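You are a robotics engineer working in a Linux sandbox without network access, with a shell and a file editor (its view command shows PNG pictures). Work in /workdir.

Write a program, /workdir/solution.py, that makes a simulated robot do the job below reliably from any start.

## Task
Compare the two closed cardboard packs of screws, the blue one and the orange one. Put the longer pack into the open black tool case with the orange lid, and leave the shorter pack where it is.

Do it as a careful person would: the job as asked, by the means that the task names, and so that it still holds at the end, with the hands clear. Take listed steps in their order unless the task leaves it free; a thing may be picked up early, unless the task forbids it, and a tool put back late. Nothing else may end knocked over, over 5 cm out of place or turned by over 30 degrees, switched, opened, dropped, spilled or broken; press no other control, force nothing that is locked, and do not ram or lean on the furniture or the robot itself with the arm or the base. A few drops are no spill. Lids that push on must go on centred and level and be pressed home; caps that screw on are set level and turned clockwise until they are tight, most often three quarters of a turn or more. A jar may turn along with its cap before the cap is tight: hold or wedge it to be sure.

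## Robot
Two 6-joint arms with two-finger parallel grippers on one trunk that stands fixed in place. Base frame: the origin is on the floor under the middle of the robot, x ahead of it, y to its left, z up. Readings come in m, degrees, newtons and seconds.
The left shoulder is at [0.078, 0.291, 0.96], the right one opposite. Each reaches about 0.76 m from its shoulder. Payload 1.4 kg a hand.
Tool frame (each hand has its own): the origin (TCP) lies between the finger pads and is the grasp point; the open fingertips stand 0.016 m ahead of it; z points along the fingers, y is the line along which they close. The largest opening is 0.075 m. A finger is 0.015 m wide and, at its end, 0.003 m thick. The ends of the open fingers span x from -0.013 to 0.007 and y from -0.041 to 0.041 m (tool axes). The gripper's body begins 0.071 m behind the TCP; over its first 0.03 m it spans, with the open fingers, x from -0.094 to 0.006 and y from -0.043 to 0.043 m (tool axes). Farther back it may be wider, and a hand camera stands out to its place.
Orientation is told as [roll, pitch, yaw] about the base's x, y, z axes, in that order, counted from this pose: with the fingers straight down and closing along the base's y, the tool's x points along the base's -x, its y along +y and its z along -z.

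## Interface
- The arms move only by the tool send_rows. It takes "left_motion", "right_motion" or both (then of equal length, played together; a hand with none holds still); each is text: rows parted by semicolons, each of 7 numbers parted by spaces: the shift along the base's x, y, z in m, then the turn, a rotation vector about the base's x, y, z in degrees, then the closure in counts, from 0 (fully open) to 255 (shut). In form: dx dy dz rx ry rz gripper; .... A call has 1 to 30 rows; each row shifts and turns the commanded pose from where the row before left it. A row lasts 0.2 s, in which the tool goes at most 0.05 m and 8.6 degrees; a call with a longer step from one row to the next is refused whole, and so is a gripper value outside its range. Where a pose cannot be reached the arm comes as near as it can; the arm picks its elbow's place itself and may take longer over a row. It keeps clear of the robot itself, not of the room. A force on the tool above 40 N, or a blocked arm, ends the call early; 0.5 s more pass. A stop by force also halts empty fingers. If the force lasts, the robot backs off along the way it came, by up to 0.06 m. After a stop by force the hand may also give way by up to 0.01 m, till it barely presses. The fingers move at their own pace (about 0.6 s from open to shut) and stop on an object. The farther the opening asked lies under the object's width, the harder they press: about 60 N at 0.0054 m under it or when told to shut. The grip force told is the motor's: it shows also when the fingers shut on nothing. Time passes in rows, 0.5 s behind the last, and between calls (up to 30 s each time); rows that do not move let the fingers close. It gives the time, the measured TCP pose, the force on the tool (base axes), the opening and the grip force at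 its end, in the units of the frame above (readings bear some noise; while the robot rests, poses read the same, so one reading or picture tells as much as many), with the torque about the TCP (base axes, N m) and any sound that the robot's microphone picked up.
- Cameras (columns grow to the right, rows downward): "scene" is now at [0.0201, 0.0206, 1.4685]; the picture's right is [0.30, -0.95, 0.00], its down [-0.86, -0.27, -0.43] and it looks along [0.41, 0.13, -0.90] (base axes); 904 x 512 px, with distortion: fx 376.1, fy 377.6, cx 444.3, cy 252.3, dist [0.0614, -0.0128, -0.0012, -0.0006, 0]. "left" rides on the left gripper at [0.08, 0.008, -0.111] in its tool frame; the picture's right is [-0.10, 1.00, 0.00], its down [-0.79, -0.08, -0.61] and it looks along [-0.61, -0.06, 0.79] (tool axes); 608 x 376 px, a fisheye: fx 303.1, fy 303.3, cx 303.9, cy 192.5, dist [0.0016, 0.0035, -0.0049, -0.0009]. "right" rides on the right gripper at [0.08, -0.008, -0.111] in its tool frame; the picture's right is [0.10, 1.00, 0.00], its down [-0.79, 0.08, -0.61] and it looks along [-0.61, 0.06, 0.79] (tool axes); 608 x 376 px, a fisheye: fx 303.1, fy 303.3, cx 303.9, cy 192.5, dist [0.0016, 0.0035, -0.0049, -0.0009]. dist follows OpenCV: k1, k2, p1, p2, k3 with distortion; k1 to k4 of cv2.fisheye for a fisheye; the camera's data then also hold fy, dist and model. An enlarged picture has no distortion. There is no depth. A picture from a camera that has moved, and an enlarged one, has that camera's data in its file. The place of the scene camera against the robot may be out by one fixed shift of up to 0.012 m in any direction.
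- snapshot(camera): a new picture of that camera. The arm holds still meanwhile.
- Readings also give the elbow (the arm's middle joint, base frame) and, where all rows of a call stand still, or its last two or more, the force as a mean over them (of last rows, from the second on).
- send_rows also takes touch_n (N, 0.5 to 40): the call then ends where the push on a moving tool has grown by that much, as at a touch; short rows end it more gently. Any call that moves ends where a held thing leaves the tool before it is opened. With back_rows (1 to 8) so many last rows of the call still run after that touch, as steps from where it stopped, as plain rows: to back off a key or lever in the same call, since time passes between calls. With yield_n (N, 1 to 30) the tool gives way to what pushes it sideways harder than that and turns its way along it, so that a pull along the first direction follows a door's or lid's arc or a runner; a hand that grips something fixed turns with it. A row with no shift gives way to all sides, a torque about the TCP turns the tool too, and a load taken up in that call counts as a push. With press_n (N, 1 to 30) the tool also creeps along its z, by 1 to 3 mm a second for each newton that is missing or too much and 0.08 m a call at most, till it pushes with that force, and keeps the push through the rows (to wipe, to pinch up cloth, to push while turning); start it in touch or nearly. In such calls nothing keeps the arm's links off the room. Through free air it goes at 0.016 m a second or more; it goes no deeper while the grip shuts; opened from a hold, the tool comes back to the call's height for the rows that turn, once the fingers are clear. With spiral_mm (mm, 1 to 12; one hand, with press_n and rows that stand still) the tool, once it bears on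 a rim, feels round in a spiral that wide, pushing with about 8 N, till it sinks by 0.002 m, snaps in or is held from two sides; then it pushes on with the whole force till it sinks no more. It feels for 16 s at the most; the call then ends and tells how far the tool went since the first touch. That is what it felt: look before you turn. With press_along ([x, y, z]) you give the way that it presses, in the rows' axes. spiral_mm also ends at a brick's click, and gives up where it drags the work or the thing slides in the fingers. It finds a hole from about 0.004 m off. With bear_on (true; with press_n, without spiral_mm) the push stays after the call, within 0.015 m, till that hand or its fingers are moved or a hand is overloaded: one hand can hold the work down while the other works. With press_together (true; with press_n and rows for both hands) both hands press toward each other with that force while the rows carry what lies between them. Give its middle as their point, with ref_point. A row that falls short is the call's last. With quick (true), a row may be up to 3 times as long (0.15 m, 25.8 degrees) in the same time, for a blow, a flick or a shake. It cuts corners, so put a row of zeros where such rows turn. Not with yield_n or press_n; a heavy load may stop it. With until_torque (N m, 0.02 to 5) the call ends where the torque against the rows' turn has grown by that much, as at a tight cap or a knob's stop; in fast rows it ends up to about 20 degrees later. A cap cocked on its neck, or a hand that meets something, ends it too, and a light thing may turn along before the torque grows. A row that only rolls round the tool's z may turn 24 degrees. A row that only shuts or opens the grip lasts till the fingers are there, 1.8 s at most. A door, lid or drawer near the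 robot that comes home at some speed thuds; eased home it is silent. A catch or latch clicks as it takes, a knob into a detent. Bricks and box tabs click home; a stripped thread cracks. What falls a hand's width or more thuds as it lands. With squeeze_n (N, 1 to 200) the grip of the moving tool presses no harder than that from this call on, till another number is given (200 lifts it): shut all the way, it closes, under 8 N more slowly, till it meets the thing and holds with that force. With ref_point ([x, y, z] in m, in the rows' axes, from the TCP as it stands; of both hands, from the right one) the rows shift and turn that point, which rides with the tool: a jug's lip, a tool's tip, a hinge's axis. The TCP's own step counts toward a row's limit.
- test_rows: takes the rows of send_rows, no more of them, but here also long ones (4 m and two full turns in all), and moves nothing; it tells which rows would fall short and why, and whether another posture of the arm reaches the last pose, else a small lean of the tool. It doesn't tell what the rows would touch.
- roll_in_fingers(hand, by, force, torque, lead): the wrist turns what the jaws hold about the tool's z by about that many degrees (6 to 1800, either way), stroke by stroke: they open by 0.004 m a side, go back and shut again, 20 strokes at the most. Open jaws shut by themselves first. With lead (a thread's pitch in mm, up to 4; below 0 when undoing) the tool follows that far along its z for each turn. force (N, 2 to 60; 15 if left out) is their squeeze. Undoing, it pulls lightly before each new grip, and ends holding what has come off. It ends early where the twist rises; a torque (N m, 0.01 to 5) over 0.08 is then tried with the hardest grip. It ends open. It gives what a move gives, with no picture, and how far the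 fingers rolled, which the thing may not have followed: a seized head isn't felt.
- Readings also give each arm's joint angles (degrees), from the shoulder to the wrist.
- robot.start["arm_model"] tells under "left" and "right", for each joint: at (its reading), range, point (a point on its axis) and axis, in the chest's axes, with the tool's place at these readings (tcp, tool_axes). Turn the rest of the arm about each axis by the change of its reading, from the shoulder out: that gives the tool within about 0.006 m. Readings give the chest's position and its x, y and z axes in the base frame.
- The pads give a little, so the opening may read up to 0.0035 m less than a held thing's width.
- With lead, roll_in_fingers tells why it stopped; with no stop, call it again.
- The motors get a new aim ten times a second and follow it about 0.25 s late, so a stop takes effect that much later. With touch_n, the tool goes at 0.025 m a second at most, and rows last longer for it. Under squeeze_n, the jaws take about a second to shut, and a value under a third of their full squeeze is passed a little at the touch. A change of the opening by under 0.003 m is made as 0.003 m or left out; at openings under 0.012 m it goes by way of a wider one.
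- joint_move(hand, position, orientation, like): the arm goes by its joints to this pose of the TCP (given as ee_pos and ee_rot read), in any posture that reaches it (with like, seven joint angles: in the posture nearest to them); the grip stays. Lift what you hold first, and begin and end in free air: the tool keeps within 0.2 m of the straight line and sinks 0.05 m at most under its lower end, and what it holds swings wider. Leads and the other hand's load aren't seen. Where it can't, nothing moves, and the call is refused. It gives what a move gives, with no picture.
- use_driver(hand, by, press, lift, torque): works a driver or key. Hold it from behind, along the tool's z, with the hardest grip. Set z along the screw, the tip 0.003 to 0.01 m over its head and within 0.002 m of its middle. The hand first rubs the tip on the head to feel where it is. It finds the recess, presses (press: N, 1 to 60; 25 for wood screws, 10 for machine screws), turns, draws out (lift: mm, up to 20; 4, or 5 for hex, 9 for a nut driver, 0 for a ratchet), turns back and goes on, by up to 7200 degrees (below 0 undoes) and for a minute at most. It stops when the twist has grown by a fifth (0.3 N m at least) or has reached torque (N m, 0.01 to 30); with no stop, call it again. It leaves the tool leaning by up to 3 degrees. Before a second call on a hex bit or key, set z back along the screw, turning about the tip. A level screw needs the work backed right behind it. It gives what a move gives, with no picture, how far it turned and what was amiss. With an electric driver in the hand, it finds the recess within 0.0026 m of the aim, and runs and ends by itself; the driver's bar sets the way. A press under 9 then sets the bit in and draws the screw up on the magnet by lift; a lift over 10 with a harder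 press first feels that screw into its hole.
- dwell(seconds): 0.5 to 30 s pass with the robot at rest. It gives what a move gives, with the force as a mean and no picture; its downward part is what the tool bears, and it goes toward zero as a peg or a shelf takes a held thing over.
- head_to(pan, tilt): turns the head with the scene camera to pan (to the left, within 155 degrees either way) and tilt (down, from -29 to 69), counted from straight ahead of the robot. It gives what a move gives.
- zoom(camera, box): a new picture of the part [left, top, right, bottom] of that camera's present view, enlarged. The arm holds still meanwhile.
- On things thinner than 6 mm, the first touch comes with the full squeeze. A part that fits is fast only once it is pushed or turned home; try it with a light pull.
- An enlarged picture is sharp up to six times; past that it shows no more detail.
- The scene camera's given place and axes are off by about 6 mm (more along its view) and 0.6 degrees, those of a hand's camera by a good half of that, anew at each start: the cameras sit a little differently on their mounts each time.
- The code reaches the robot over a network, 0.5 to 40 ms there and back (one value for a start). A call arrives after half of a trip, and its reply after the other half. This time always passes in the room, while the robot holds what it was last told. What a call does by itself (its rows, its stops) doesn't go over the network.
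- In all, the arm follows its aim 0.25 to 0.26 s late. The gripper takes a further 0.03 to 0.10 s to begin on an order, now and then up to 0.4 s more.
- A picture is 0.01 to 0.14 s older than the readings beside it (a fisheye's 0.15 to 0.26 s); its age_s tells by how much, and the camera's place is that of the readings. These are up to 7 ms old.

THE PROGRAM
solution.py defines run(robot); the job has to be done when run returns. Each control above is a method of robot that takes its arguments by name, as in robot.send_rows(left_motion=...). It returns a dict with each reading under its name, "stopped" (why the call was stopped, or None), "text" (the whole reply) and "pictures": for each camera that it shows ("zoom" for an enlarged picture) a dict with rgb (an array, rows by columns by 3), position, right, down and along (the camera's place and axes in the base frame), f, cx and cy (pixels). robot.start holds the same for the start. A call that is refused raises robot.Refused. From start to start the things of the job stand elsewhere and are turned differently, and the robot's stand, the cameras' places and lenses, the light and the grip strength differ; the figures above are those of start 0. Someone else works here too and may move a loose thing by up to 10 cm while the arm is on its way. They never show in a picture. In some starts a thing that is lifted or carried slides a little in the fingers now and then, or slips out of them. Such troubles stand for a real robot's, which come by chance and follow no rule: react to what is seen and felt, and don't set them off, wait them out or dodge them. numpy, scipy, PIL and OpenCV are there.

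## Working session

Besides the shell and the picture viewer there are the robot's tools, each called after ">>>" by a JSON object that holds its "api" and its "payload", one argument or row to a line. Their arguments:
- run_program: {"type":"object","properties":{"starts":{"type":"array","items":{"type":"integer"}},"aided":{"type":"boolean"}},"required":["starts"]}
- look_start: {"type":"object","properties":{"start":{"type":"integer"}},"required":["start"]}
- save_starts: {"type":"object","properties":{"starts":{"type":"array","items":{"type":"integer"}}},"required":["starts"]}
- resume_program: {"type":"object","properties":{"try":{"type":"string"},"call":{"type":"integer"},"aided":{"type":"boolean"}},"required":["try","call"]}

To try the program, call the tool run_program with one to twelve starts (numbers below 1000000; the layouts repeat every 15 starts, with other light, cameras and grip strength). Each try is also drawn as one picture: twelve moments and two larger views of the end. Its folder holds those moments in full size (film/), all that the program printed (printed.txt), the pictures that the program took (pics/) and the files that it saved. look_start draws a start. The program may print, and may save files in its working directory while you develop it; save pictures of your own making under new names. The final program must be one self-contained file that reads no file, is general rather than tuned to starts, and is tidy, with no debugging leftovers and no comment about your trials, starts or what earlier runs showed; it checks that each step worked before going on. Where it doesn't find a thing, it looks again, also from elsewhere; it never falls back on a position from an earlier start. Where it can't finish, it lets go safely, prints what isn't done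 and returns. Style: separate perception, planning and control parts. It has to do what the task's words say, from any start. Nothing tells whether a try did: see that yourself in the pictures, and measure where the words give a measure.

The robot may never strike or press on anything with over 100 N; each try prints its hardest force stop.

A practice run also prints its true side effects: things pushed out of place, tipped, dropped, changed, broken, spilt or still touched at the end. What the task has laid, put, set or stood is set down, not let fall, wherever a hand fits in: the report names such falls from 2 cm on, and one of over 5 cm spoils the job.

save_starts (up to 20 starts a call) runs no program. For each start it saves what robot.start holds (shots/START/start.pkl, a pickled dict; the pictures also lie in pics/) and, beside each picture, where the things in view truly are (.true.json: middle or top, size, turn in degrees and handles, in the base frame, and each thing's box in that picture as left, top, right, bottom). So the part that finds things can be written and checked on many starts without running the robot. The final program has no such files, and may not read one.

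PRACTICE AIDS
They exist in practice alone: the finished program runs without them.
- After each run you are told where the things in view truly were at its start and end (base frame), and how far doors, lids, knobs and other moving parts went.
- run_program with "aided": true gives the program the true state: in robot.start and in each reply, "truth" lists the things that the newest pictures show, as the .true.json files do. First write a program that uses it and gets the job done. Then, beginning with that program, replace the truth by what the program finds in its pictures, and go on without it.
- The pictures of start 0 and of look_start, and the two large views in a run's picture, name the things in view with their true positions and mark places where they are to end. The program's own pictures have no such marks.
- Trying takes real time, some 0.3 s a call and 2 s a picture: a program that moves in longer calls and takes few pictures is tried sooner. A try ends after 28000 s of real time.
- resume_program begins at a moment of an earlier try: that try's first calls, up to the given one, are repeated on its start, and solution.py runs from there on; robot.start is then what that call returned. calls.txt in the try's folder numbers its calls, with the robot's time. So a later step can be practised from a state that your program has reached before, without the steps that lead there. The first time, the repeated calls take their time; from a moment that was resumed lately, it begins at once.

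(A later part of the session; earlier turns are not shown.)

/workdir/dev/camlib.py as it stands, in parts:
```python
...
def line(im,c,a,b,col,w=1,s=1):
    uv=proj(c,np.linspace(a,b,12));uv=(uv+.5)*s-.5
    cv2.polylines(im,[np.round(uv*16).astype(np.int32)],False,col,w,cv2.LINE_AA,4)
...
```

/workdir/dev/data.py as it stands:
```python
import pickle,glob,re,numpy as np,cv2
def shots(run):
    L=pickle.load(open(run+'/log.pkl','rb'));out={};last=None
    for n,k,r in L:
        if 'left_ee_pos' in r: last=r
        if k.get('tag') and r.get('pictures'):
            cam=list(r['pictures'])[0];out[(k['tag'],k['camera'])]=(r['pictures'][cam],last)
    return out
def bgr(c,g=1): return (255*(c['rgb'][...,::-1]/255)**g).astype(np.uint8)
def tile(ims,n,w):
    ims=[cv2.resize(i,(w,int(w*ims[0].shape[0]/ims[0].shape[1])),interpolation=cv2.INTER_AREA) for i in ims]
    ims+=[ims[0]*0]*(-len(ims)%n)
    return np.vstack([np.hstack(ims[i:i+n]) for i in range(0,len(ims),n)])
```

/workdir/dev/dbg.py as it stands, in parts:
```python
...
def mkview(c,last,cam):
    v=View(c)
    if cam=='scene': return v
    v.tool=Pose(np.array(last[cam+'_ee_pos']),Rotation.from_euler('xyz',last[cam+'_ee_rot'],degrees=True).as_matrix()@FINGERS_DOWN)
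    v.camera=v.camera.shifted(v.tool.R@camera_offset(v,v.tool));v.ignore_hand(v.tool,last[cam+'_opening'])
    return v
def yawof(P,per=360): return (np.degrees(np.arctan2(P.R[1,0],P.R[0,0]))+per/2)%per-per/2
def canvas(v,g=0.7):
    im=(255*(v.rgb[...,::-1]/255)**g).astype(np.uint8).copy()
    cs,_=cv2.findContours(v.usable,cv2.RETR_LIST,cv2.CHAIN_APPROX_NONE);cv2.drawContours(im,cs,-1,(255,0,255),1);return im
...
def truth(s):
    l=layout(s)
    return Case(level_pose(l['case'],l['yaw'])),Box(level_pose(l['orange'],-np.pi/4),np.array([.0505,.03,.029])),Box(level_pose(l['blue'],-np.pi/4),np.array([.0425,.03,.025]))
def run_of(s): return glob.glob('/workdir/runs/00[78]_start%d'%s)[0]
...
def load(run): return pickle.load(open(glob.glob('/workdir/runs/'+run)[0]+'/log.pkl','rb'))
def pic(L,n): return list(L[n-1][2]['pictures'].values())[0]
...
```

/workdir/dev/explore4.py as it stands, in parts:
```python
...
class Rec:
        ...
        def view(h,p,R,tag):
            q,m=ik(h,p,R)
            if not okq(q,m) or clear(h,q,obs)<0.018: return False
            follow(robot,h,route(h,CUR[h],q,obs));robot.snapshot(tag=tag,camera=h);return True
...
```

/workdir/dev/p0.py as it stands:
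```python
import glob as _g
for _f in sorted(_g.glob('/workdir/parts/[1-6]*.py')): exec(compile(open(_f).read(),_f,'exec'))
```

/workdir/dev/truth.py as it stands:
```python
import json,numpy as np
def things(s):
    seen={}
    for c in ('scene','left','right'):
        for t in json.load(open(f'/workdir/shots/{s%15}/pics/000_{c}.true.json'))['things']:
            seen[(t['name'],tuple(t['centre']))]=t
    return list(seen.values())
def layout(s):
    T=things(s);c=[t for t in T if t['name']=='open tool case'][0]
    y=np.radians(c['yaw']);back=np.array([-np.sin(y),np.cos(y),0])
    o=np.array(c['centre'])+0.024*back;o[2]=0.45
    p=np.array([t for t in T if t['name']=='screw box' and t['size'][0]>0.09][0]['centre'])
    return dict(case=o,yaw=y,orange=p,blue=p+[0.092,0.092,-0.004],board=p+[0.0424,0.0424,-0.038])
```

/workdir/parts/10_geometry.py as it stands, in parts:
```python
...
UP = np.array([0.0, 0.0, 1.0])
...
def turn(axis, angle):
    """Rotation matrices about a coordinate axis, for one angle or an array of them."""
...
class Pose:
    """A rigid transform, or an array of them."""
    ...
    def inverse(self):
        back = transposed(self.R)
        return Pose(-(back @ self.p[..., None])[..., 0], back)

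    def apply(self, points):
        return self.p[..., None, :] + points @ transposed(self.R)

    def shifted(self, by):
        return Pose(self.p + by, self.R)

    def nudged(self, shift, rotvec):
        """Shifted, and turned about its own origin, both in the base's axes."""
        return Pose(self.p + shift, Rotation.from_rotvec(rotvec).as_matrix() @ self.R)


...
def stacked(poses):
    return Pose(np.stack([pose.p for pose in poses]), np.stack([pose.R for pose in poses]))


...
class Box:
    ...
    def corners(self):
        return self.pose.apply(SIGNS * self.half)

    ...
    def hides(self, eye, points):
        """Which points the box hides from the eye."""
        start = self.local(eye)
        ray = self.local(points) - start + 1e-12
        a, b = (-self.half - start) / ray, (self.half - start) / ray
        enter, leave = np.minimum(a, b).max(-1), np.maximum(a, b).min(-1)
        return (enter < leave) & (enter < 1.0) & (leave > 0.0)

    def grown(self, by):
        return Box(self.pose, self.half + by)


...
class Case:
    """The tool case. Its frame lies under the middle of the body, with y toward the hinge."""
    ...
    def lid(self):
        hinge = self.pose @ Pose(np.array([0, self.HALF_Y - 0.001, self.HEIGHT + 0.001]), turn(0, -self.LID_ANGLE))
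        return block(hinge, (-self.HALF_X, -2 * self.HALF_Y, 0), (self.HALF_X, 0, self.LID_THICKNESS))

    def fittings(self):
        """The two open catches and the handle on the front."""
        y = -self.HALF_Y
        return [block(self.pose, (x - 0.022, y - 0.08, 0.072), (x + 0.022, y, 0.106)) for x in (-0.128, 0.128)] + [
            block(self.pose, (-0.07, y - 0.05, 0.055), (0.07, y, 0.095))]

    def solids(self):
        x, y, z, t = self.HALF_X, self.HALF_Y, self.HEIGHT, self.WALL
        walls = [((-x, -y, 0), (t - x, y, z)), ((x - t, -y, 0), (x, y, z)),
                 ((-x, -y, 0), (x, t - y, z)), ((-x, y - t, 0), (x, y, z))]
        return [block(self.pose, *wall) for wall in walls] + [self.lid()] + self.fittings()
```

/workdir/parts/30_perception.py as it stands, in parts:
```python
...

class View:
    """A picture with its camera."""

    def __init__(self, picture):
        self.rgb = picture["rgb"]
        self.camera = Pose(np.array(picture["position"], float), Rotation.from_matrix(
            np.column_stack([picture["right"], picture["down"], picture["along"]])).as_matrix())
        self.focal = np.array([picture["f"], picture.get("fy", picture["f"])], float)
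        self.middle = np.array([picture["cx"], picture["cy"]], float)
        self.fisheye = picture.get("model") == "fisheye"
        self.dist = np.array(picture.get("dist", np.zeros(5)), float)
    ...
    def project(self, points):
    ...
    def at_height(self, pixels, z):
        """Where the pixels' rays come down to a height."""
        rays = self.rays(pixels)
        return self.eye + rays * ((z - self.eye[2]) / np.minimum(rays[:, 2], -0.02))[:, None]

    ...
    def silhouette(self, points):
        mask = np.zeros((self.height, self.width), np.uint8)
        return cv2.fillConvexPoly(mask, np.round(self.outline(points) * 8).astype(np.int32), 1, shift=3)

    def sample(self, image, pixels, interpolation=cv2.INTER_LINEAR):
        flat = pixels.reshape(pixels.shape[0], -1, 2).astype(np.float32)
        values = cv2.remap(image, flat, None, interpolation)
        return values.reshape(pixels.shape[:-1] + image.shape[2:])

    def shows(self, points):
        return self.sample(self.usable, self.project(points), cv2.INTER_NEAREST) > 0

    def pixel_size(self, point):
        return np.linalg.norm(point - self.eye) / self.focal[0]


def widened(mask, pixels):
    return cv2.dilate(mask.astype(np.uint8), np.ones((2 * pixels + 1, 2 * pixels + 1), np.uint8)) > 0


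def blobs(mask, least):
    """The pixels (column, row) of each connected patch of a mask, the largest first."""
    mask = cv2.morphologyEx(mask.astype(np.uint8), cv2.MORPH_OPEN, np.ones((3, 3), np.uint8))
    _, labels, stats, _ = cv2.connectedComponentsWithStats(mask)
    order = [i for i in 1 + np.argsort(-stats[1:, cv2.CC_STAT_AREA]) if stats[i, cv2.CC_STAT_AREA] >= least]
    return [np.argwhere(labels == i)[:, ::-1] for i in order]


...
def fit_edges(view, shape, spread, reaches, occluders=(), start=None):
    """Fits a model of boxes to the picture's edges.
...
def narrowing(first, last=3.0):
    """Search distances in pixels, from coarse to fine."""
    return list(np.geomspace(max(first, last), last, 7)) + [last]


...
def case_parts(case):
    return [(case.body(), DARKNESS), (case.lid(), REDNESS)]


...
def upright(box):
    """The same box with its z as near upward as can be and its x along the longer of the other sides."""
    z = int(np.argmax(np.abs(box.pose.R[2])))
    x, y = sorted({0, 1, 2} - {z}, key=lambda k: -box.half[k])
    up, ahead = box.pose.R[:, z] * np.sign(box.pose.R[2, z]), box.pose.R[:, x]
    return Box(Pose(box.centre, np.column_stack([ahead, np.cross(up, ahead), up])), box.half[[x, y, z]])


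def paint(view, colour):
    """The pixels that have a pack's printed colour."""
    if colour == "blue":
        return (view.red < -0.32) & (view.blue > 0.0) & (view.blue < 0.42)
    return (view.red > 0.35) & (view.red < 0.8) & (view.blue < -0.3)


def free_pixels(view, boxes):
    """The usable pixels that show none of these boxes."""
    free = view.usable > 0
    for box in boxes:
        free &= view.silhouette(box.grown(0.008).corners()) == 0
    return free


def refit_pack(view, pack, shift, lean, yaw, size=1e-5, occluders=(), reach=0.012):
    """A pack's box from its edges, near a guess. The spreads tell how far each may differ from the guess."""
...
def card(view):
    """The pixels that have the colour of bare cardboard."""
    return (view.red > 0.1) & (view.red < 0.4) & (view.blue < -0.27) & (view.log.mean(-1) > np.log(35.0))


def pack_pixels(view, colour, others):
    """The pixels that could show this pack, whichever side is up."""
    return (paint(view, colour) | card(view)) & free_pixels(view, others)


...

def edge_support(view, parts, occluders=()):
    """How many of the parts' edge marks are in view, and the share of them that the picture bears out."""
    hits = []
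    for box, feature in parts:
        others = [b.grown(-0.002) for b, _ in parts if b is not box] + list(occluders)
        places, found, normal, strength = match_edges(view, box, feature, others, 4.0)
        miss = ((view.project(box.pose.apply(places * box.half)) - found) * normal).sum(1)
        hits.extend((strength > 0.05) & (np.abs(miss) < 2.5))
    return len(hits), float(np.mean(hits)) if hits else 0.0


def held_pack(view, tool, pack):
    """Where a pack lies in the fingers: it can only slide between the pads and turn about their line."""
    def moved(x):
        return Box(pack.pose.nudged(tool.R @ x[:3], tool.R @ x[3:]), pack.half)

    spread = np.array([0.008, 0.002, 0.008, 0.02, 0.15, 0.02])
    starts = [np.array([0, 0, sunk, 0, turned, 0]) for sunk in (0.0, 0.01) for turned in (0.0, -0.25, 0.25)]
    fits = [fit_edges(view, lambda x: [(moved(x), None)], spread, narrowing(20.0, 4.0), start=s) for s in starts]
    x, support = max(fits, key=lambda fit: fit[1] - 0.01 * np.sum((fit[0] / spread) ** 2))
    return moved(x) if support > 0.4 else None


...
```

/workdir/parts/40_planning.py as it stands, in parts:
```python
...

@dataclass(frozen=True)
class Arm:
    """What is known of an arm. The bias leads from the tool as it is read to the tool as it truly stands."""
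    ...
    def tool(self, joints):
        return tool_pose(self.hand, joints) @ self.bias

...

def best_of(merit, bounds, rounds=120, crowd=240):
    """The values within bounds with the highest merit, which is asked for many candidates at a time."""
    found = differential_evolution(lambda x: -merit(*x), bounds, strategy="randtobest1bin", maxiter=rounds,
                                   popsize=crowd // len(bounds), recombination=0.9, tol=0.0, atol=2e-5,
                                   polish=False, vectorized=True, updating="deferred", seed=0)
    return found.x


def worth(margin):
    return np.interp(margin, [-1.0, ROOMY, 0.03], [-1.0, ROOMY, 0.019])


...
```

View /tmp/v.png

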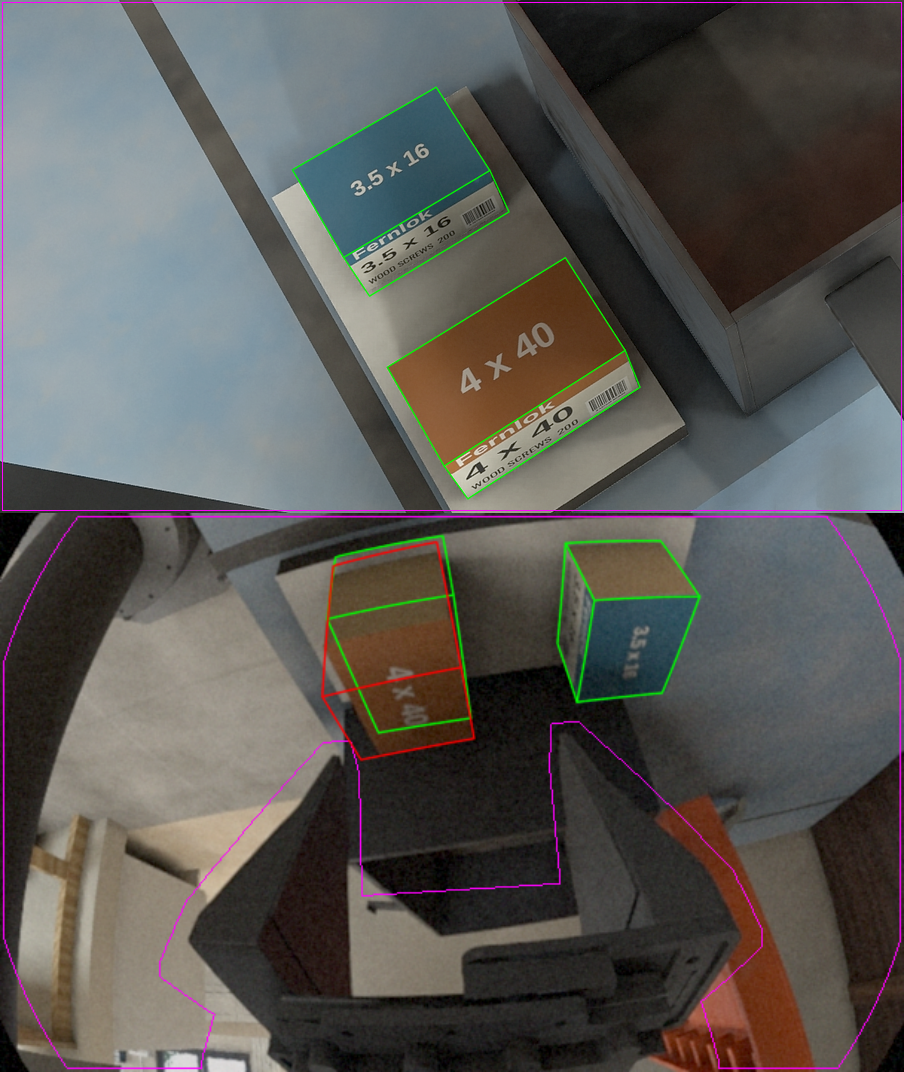

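```bash
cd /workdir; cat > /tmp/v.py <<'EOF'
exec(open('/workdir/dev/dbg.py').read())
ims=[]
def masks(v):
    im=canvas(v)//2
    im[paint(v,'orange')]=(0,100,255);im[paint(v,'blue')]=(255,100,0);im[card(v)]=(0,220,0);im[card(v)&paint(v,'orange')]=(0,255,255)
    return im[:260]
for s in range(15):
    S=shots(run_of(s));k=[k for k in S if k[0] in('pack35_9','pack15_9','pack35_15','pack0_12')][-1]
    ims.append(masks(View(S[k][0])))
for r,ns in (('009_start14',(12,16,23)),('009_start3',(12,28))):
    st,L,N=load(r)
    ims+=[masks(View(pic(L,n))) for n in ns]
cv2.imwrite('/tmp/v.png',tile(ims,4,400))
EOF
python /tmp/v.py
```

```text
(no output)
```

View /tmp/v.png

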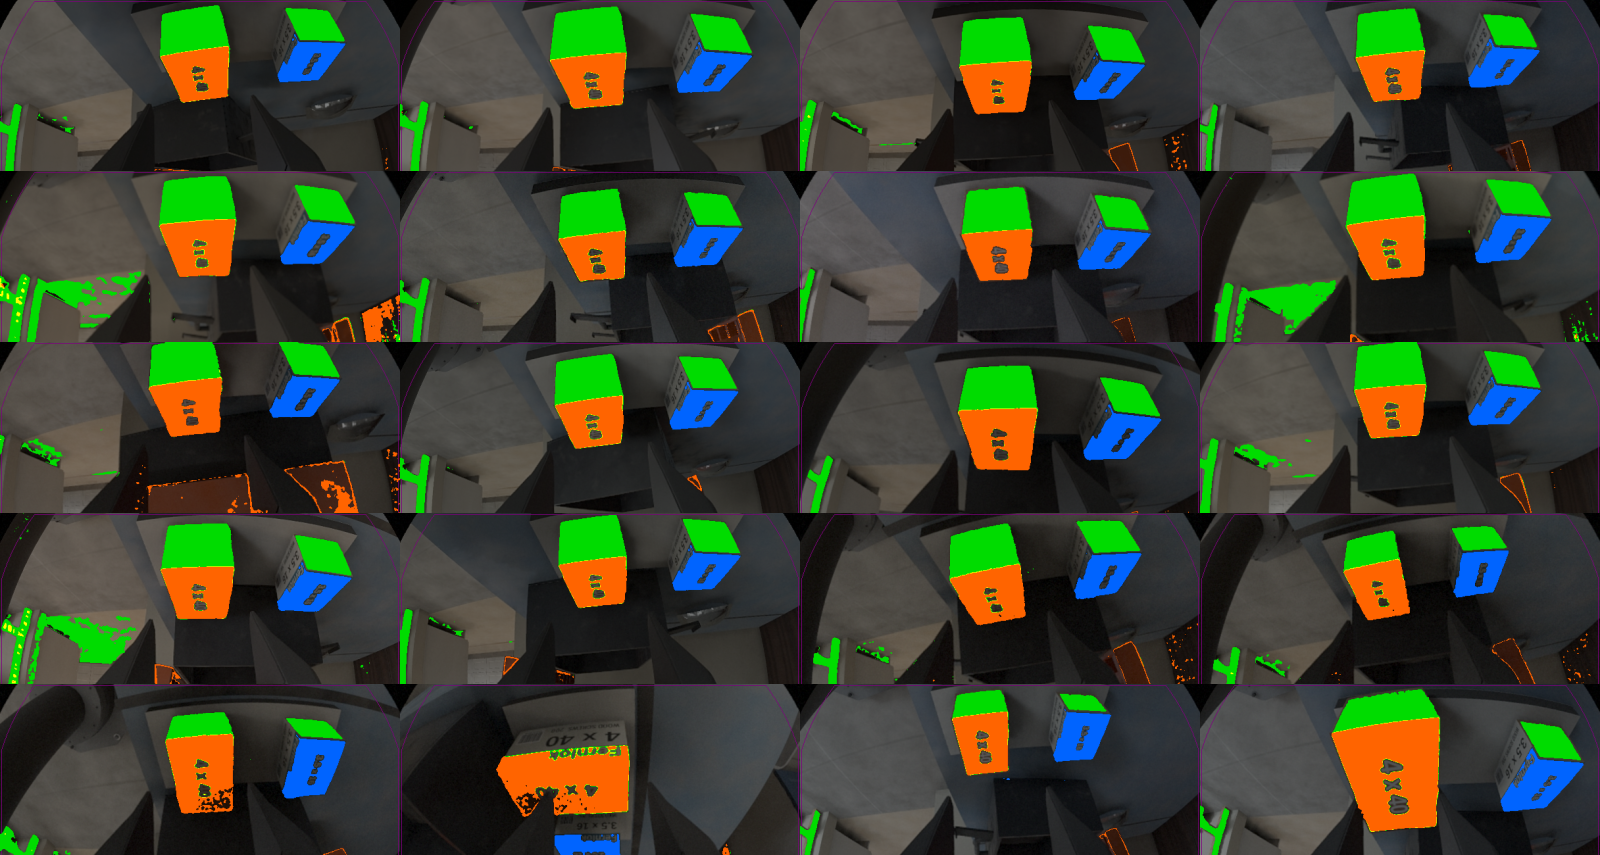

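```bash
cd /workdir; python - <<'EOF'
p='parts/40_planning.py';s=open(p).read()
a=s.index('def best_of(');b=s.index('def worth(')
best=s[a:b];s=s[:a]+s[b:]
open(p,'w').write(s)
p='parts/10_geometry.py';s=open(p).read()
s=s.replace('@dataclass(frozen=True)\nclass Pose:',best+'@dataclass(frozen=True)\nclass Pose:')
s=s.replace('''        enter, leave = np.minimum(a, b).max(-1), np.maximum(a, b).min(-1)
''','''        enter = np.maximum.reduce(np.moveaxis(np.minimum(a, b), -1, 0).copy())
        leave = np.minimum.reduce(np.moveaxis(np.maximum(a, b), -1, 0).copy())
''') if False else s
open(p,'w').write(s)
p='parts/30_perception.py';s=open(p).read()
a=s.index('def pack_pixels(');b=s.index('def edge_support(')
new='''def colour_odds(view, colour, ignored=()):
    """Two maps that tell how a pixel speaks for (+1) or against (-1) this pack's print and its bare card."""
    odds = (2.0 * np.dstack([paint(view, colour), card(view)]) - 1.0) * free_pixels(view, ignored)[..., None]
    return cv2.GaussianBlur(odds.astype(np.float32), (0, 0), 1.5)


def colour_gain(view, odds, poses, half, hiding=()):
    """How many square degrees of the picture's colours packs at these poses explain, and how many they would fill.

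    The ends are of bare card; a long face is printed, bare, or bears a label, which tells nothing.
    """
    eye = poses.inverse().apply(view.eye[None])
    facing = np.sign(eye)
    points = poses.apply(FACE_POINTS * facing * half)
    values = view.sample(odds, view.project(points))
    for box in hiding:
        values[box.hides(view.eye, points)] = 0.0
    printed, bare = np.moveaxis(values.reshape(len(points), 3, -1, 2).mean(2), -1, 0)
    faces = np.where(half == half.max(), bare, np.maximum(np.maximum(printed, bare), 0.0))
    distance = np.linalg.norm(eye - np.eye(3) * facing * half, axis=-1)
    areas = np.maximum(np.abs(eye[:, 0]) - half, 0.0) * 4 * half.prod() / half / distance ** 3 * np.degrees(1) ** 2
    return (areas * faces).sum(-1), areas.sum(-1)


def judge_pack(view, odds, pack, hiding=()):
    """The colour gain of one pack, and the share that this is of its size in the picture."""
    gain, area = colour_gain(view, odds, stacked([pack.pose]), pack.half, hiding)
    return gain[0], gain[0] / area[0]


def seek_pack(view, odds, half, middle, hiding):
    """The pose near a point, about level and with any heading, in which a pack best explains the colours."""
    ray = (middle - view.eye) / max(view.eye[2] - middle[2], 0.3 * np.linalg.norm(middle - view.eye))

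    def poses(x, y, sunk, yaw, roll, pitch):
        return Pose(middle + np.stack([x, y, 0 * x], -1) + np.multiply.outer(sunk, ray),
                    turn(2, yaw) @ turn(1, pitch) @ turn(0, roll))

    def merit(*x):
        gain, area = colour_gain(view, odds, poses(*x), half, hiding)
        return gain - 0.5 * area * (x[4] ** 2 + x[5] ** 2)

    bounds = [(-0.04, 0.04)] * 2 + [(-0.03, 0.03), (-2.0, 2.0)] + [(-0.35, 0.35)] * 2
    return Box(poses(*best_of(merit, bounds, rounds=50, crowd=90)), half)


def locate_pack(view, colour, last, case, others, radius):
    """Finds a pack of known size within a radius of where it last was, on whichever side it lies now."""
    hiding = case.solids()[:5] + list(others)
    odds = colour_odds(view, colour, [case.lid()] + list(others))

    def judged(guess, shift, lean):
        reach = min(0.006, 8 * view.pixel_size(guess.centre))
        pack, support = refit_pack(view, guess, shift, lean, 0.1, occluders=hiding, reach=reach)
        gain, share = judge_pack(view, odds, pack, hiding)
        return Sighting(upright(pack), support, share, gain * (0.5 + support))

    sightings = [judged(last, 0.004, 0.02)]
    if sightings[0].support < 0.7 or sightings[0].share < 0.6:
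        lying = np.sort(last.half)[::-1]
        for patch in blobs(widened(odds.max(-1) > 0.5, 1), 0.0005 / view.pixel_size(last.centre) ** 2)[:10]:
            for half in (lying, np.roll(lying, -1)):
                middle = view.at_height(patch.mean(0), case.table_z + 0.01 + half[2])[0]
                if np.linalg.norm(middle - last.centre) < radius + 0.04:
                    sightings.append(judged(seek_pack(view, odds, half, middle, hiding), 0.008, 0.1))
    sound = [sighting for sighting in sightings if sighting.support > 0.5 and sighting.share > 0.25]
    return max(sound, key=lambda sighting: sighting.merit).pack if sound else None


def register(view, tool, case, packs, spread, occluders=()):
    """Brings a hand's picture and the known things into agreement.

    The things may shift together, and the hand may be turned about its TCP, by about spread (metres, radians).
    Gives the hand's turn, the case and the packs, or None if the picture bears nothing out.
    """
    colours = list(packs)
    spreads = np.array([spread[0]] * 3 + [spread[1]] * 3 + [0.003] * 3 + [0.008] + [0.003] * 3 * len(colours))

    def as_seen(pose, twist):
        return tool @ tool.nudged(np.zeros(3), twist).inverse() @ pose

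    def things(x):
        return (Case(case.pose.nudged(x[:3] + x[6:9], x[9] * UP)),
                {c: Box(packs[c].pose.shifted(x[:3] + x[10 + 3 * i:13 + 3 * i]), packs[c].half)
                 for i, c in enumerate(colours)})

    def shape(x):
        new_case, new_packs = things(x)
        return (case_parts(Case(as_seen(new_case.pose, x[3:6])))
                + [(Box(as_seen(pack.pose, x[3:6]), pack.half), None) for pack in new_packs.values()])

    def start_from(chosen):
        def merit(*x):
            x, total = np.stack(x, -1), 0.0
            for c in chosen:
                gain, area = colour_gain(view, odds[c], as_seen(packs[c].pose.shifted(x[:, :3]), x[:, 3:]), packs[c].half)
                total += gain / area.mean()
            return total - 0.005 * ((x / spreads[:6]) ** 2).sum(-1)

        x = best_of(merit, [(-3 * s, 3 * s) for s in spreads[:6]], rounds=30, crowd=60)
        return np.concatenate([x, np.zeros(len(spreads) - 6)])

    odds = {c: colour_odds(view, c) for c in colours if view.shows(packs[c].corners()).sum() >= 3}
    groups = [group for size in (1, 2) for group in itertools.combinations(odds, size)]
    reach = view.focal[0] * (spread[1] + spread[0] / 0.3)
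    trials = [(None, 0.35 * reach), (None, 0.8 * reach)] + [(start_from(group), 0.25 * reach) for group in groups]
    fits = [fit_edges(view, shape, spreads, narrowing(first), case.fittings() + list(occluders), start)
            for start, first in trials]
    x, support = max(fits, key=lambda fit: fit[1] - 0.005 * np.sum((fit[0] / spreads) ** 2))
    return (x[3:6], *things(x)) if support > 0.45 else None


'''
s=s[:a]+new+s[b:]
a=s.index('def held_pack(')
s=s[:a]+'''def held_pack(view, colour, tool, pack):
    """Where a pack lies in the fingers: it can only slide between the pads and turn about their line."""
    odds = colour_odds(view, colour)

    def poses(ahead, sunk, turned):
        return tool @ Pose(np.stack([ahead, 0 * ahead, sunk], -1), turn(1, turned)) @ tool.inverse() @ pack.pose

    def merit(*x):
        gain, area = colour_gain(view, odds, poses(*x), pack.half)
        return gain - area * (20 * (x[0] ** 2 + x[1] ** 2) + 0.05 * x[2] ** 2)

    rough = poses(*best_of(merit, [(-0.03, 0.03), (-0.03, 0.03), (-1.0, 1.0)], rounds=25, crowd=45))

    def moved(x):
        return Box(rough.nudged(tool.R @ x[:3], tool.R @ x[3:]), pack.half)

    x, support = fit_edges(view, lambda x: [(moved(x), None)], [0.004, 0.002, 0.004, 0.02, 0.08, 0.02], narrowing(8.0))
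    return moved(x) if support > 0.4 and judge_pack(view, odds, moved(x))[1] > 0.3 else None
'''
s=s.replace('''

class View:''','''
# Points on three faces of a box, in halves of its size.
FACE_POINTS = np.array([np.roll([1.0, a, b], k) for k in range(3)
                        for a, b in itertools.product(np.linspace(-0.92, 0.92, 7), repeat=2)])


@dataclass(frozen=True)
class Sighting:
    """A pack as a picture shows it, the shares of its edges and of its faces that bear it out, and its rank."""
    pack: Box
    support: float
    share: float
    merit: float


class View:''')
open(p,'w').write(s)
EOF
cat > /tmp/t5.py <<'EOF'
exec(open('/workdir/dev/dbg.py').read())
import time
rng=np.random.default_rng(0)
for s in eval(sys.argv[1]):
    S=shots(run_of(s));C,O,B=truth(s);out=''
    for tag in ('pack0_20','pack15_9','pack35_15'):
        if (tag,'left') not in S: continue
        v=mkview(*S[tag,'left'],'left');d=rng.normal(0,.009,3)
        mv=lambda b:Box(b.pose.shifted(d),b.half)
        t0=time.time();r=register(v,v.tool,Case(C.pose.shifted(d)),{'orange':mv(O),'blue':mv(B)},(.012,.05));t1=time.time()
        tw,c,P=r;v.camera=v.tool.nudged(np.zeros(3),tw)@v.tool.inverse()@v.camera
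        sup=[edge_support(v,[(P[k],None)])[1] for k in P];sh=judge_pack(v,colour_odds(v,'orange'),P['orange'])[1]
        wrong=Box(P['orange'].pose.nudged([*rng.uniform(-.07,.07,2),0],rng.uniform(-1,1)*UP),O.half)
        t2=time.time();p=locate_pack(v,'orange',wrong,c,[P['blue']],.12);t3=time.time()
        out+=' | tw%s sup %.2f %.2f sh %.2f %.1fs '%(np.degrees(tw).round(0),*sup,sh,t1-t0)+('NONE' if p is None else 'e%.1f yaw%.1f lean%.1f'%(1e3*np.linalg.norm(p.centre-P['orange'].centre),yawof(p.pose,180)+45,np.degrees(np.arccos(p.pose.R[2,2]))))+' %.1fs'%(t3-t2)
    print(s,out,flush=True)
EOF
export OMP_NUM_THREADS=1; (python /tmp/t5.py 'range(8)' > /tmp/a.txt 2>&1 &  python /tmp/t5.py 'range(8,15)' > /tmp/b.txt 2>&1; wait); cat /tmp/a.txt /tmp/b.txt
```

```text
0  | tw[-0. -0. -2.] sup 1.00 0.82 sh 0.84 0.5s e0.9 yaw0.1 lean0.2 1.3s | tw[ 1. -1. -2.] sup 1.00 0.92 sh 0.90 0.6s e0.1 yaw0.2 lean0.1 1.5s | tw[ 1. -1. -2.] sup 1.00 0.99 sh 0.87 0.6s e0.7 yaw-0.1 lean0.6 1.5s
1  | tw[-2. -1.  1.] sup 1.00 0.90 sh 0.80 0.6s e1.5 yaw-0.1 lean1.9 1.4s | tw[-2. -2.  1.] sup 1.00 0.96 sh 0.87 0.6s e0.2 yaw-0.2 lean0.2 1.4s | tw[-2. -2.  1.] sup 1.00 1.00 sh 0.83 0.6s e0.5 yaw-0.0 lean0.3 1.4s
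2  | tw[ 2. -0.  1.] sup 1.00 0.80 sh 0.89 0.5s e2.1 yaw0.0 lean2.6 1.3s | tw[2. 1. 2.] sup 1.00 0.80 sh 0.92 0.6s e0.3 yaw0.3 lean0.5 1.3s | tw[1. 1. 2.] sup 0.86 0.89 sh 0.90 0.5s e1.8 yaw-0.4 lean0.9 1.3s
3  | tw[ 1. -3.  1.] sup 1.00 0.89 sh 0.69 0.5s e9.7 yaw0.5 lean6.4 1.3s | tw[ 1. -3.  2.] sup 1.00 0.98 sh 0.80 0.6s e0.4 yaw-0.0 lean0.2 1.4s | tw[ 0. -2.  2.] sup 1.00 0.99 sh 0.70 0.6s e2.5 yaw-0.4 lean0.9 1.4s
4  | tw[ 1.  0. -0.] sup 0.75 0.88 sh 0.61 0.6s e6.4 yaw-0.4 lean4.7 1.3s | tw[1. 2. 0.] sup 1.00 0.98 sh 0.91 0.6s e0.4 yaw0.2 lean0.5 1.3s | tw[0. 2. 0.] sup 1.00 0.96 sh 0.88 0.6s e0.8 yaw-0.0 lean0.2 1.3s
5  | tw[ 1.  1. -1.] sup 1.00 0.84 sh 0.78 0.5s e2.0 yaw0.2 lean0.1 1.3s | tw[ 2.  1. -1.] sup 1.00 0.91 sh 0.86 0.6s e0.3 yaw0.1 lean0.5 1.5s | tw[ 1.  1. -1.] sup 1.00 0.97 sh 0.77 0.6s e0.7 yaw-0.1 lean0.5 1.4s
6  | tw[1. 2. 0.] sup 1.00 0.89 sh 0.69 0.6s e7.0 yaw-0.1 lean7.1 1.4s | tw[1. 3. 1.] sup 1.00 0.98 sh 0.80 0.6s e0.3 yaw0.4 lean0.4 1.4s | tw[-1.  2.  0.] sup 1.00 0.99 sh 0.66 0.6s e4.1 yaw-1.5 lean1.7 1.4s
7  | tw[ 0. -1.  0.] sup 0.99 0.85 sh 0.88 0.6s e2.2 yaw0.0 lean2.1 1.5s | tw[ 1. -2.  0.] sup 1.00 0.86 sh 0.93 0.7s e0.5 yaw0.5 lean0.5 1.5s | tw[ 1. -1.  1.] sup 1.00 0.92 sh 0.91 0.7s e0.8 yaw1.0 lean0.2 1.5s
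8  | tw[-0. -2.  1.] sup 1.00 0.92 sh 0.80 0.5s e0.3 yaw-0.5 lean0.5 1.3s
9  | tw[ 1. -2. -0.] sup 1.00 0.92 sh 0.82 0.6s e0.4 yaw0.0 lean0.8 1.5s | tw[ 1. -1. -0.] sup 1.00 0.98 sh 0.88 0.6s e0.1 yaw0.1 lean0.4 1.4s | tw[ 1. -1. -0.] sup 1.00 0.98 sh 0.83 0.6s e1.5 yaw0.3 lean0.9 1.4s
10  | tw[1. 1. 2.] sup 1.00 0.87 sh 0.83 0.6s e2.1 yaw-0.1 lean2.6 1.4s | tw[1. 2. 2.] sup 1.00 0.95 sh 0.89 0.6s e0.3 yaw0.1 lean0.4 1.4s | tw[0. 3. 2.] sup 0.96 0.95 sh 0.85 0.6s e0.3 yaw0.0 lean1.4 1.3s
11  | tw[-1. -3.  4.] sup 0.93 0.88 sh 0.83 0.5s e0.9 yaw-0.2 lean2.1 1.3s | tw[-1. -2.  4.] sup 1.00 0.98 sh 0.90 0.5s e0.2 yaw0.2 lean0.4 1.3s | tw[-1. -2.  3.] sup 0.93 0.99 sh 0.85 0.6s e0.6 yaw-0.2 lean0.9 1.3s
12  | tw[0. 4. 2.] sup 1.00 0.98 sh 0.90 0.6s e0.3 yaw0.1 lean0.6 1.4s | tw[-2.  3.  1.] sup 1.00 0.99 sh 0.84 0.6s e0.3 yaw-0.2 lean1.2 1.4s
13  | tw[-3. -3. -0.] sup 1.00 0.81 sh 0.86 0.6s e1.1 yaw-0.0 lean1.5 1.3s | tw[-2. -3. -0.] sup 1.00 0.84 sh 0.91 0.5s e0.5 yaw0.5 lean0.9 1.3s | tw[-1. -4.  0.] sup 1.00 0.92 sh 0.85 0.6s e2.2 yaw1.3 lean1.1 1.4s
14  | tw[ 3. -1. -5.] sup 0.94 0.88 sh 0.78 0.5s e1.9 yaw0.4 lean3.8 1.3s | tw[ 3. -1. -4.] sup 1.00 0.95 sh 0.56 0.6s e38.0 yaw-2.4 lean7.3 1.4s | tw[ 3. -1. -4.] sup 1.00 0.92 sh 0.86 0.7s e0.9 yaw-0.1 lean1.4 1.5s
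```

```bash
cd /workdir; cat > /tmp/v.py <<'EOF'
exec(open('/workdir/dev/dbg.py').read())
for s in range(15):
    S=shots(run_of(s));C,O,B=truth(s);tag=[t for t in ('pack15_9','pack35_9') if (t,'left') in S][0]
    v=mkview(*S[tag,'left'],'left');tw,c,P=register(v,v.tool,C,{'orange':O,'blue':B},(.012,.05));v.camera=v.tool.nudged(np.zeros(3),tw)@v.tool.inverse()@v.camera
    b=P['orange'];K=b.grown(np.array([-.004,-.004,0])).corners()[1::2];m=(v.silhouette(K)>0)&(v.usable>0)&(v.red>.3)
    lid=(v.silhouette(c.lid().grown(-.005).corners())>0)&(v.usable>0)&(v.red>.3)
    print(s,'top red',np.percentile(v.red[m],[5,50,95,99]),'blue',np.percentile(v.blue[m],[1,50,99]),'lid',np.percentile(v.red[lid],[5,50]) if lid.any() else '')
    if s==14:
        im=canvas(v);im2=im.copy();im2[paint(v,'orange')]=(0,100,255);im2[card(v)]=(0,220,0);cv2.imwrite('/tmp/v.png',np.hstack([im,im2]))
EOF
python /tmp/v.py
```

```text
0 top red [0.515 0.576 0.608 0.619] blue [-0.783 -0.66  -0.316] lid 
1 top red [0.483 0.528 0.553 0.558] blue [-0.627 -0.563 -0.302] lid 
2 top red [0.55  0.637 0.662 0.672] blue [-0.846 -0.74  -0.302] lid [0.783 1.003]
3 top red [0.448 0.489 0.513 0.522] blue [-0.577 -0.503 -0.284] lid [0.654 0.782]
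4 top red [0.516 0.623 0.645 0.651] blue [-0.794 -0.723 -0.322] lid [0.721 0.858]
5 top red [0.449 0.506 0.551 0.565] blue [-0.68  -0.555 -0.329] lid [0.772 0.952]
6 top red [0.489 0.545 0.575 0.587] blue [-0.571 -0.485 -0.199] lid [0.757 1.001]
7 top red [0.509 0.597 0.638 0.661] blue [-0.984 -0.783 -0.362] lid 
8 top red [0.478 0.646 0.701 0.727] blue [-0.769 -0.611 -0.19 ] lid [0.779 0.855]
9 top red [0.477 0.519 0.541 0.548] blue [-0.636 -0.561 -0.323] lid [0.753 0.885]
10 top red [0.499 0.56  0.599 0.617] blue [-0.707 -0.579 -0.271] lid [0.647 0.949]
11 top red [0.473 0.521 0.549 0.557] blue [-0.688 -0.611 -0.332] lid [0.714 0.943]
12 top red [0.504 0.573 0.604 0.613] blue [-0.679 -0.598 -0.283] lid 
13 top red [0.513 0.568 0.594 0.601] blue [-0.777 -0.685 -0.342] lid [0.832 0.855]
14 top red [0.547 0.68  0.882 0.947] blue [-1.032 -0.782 -0.305] lid [0.691 0.92 ]
```

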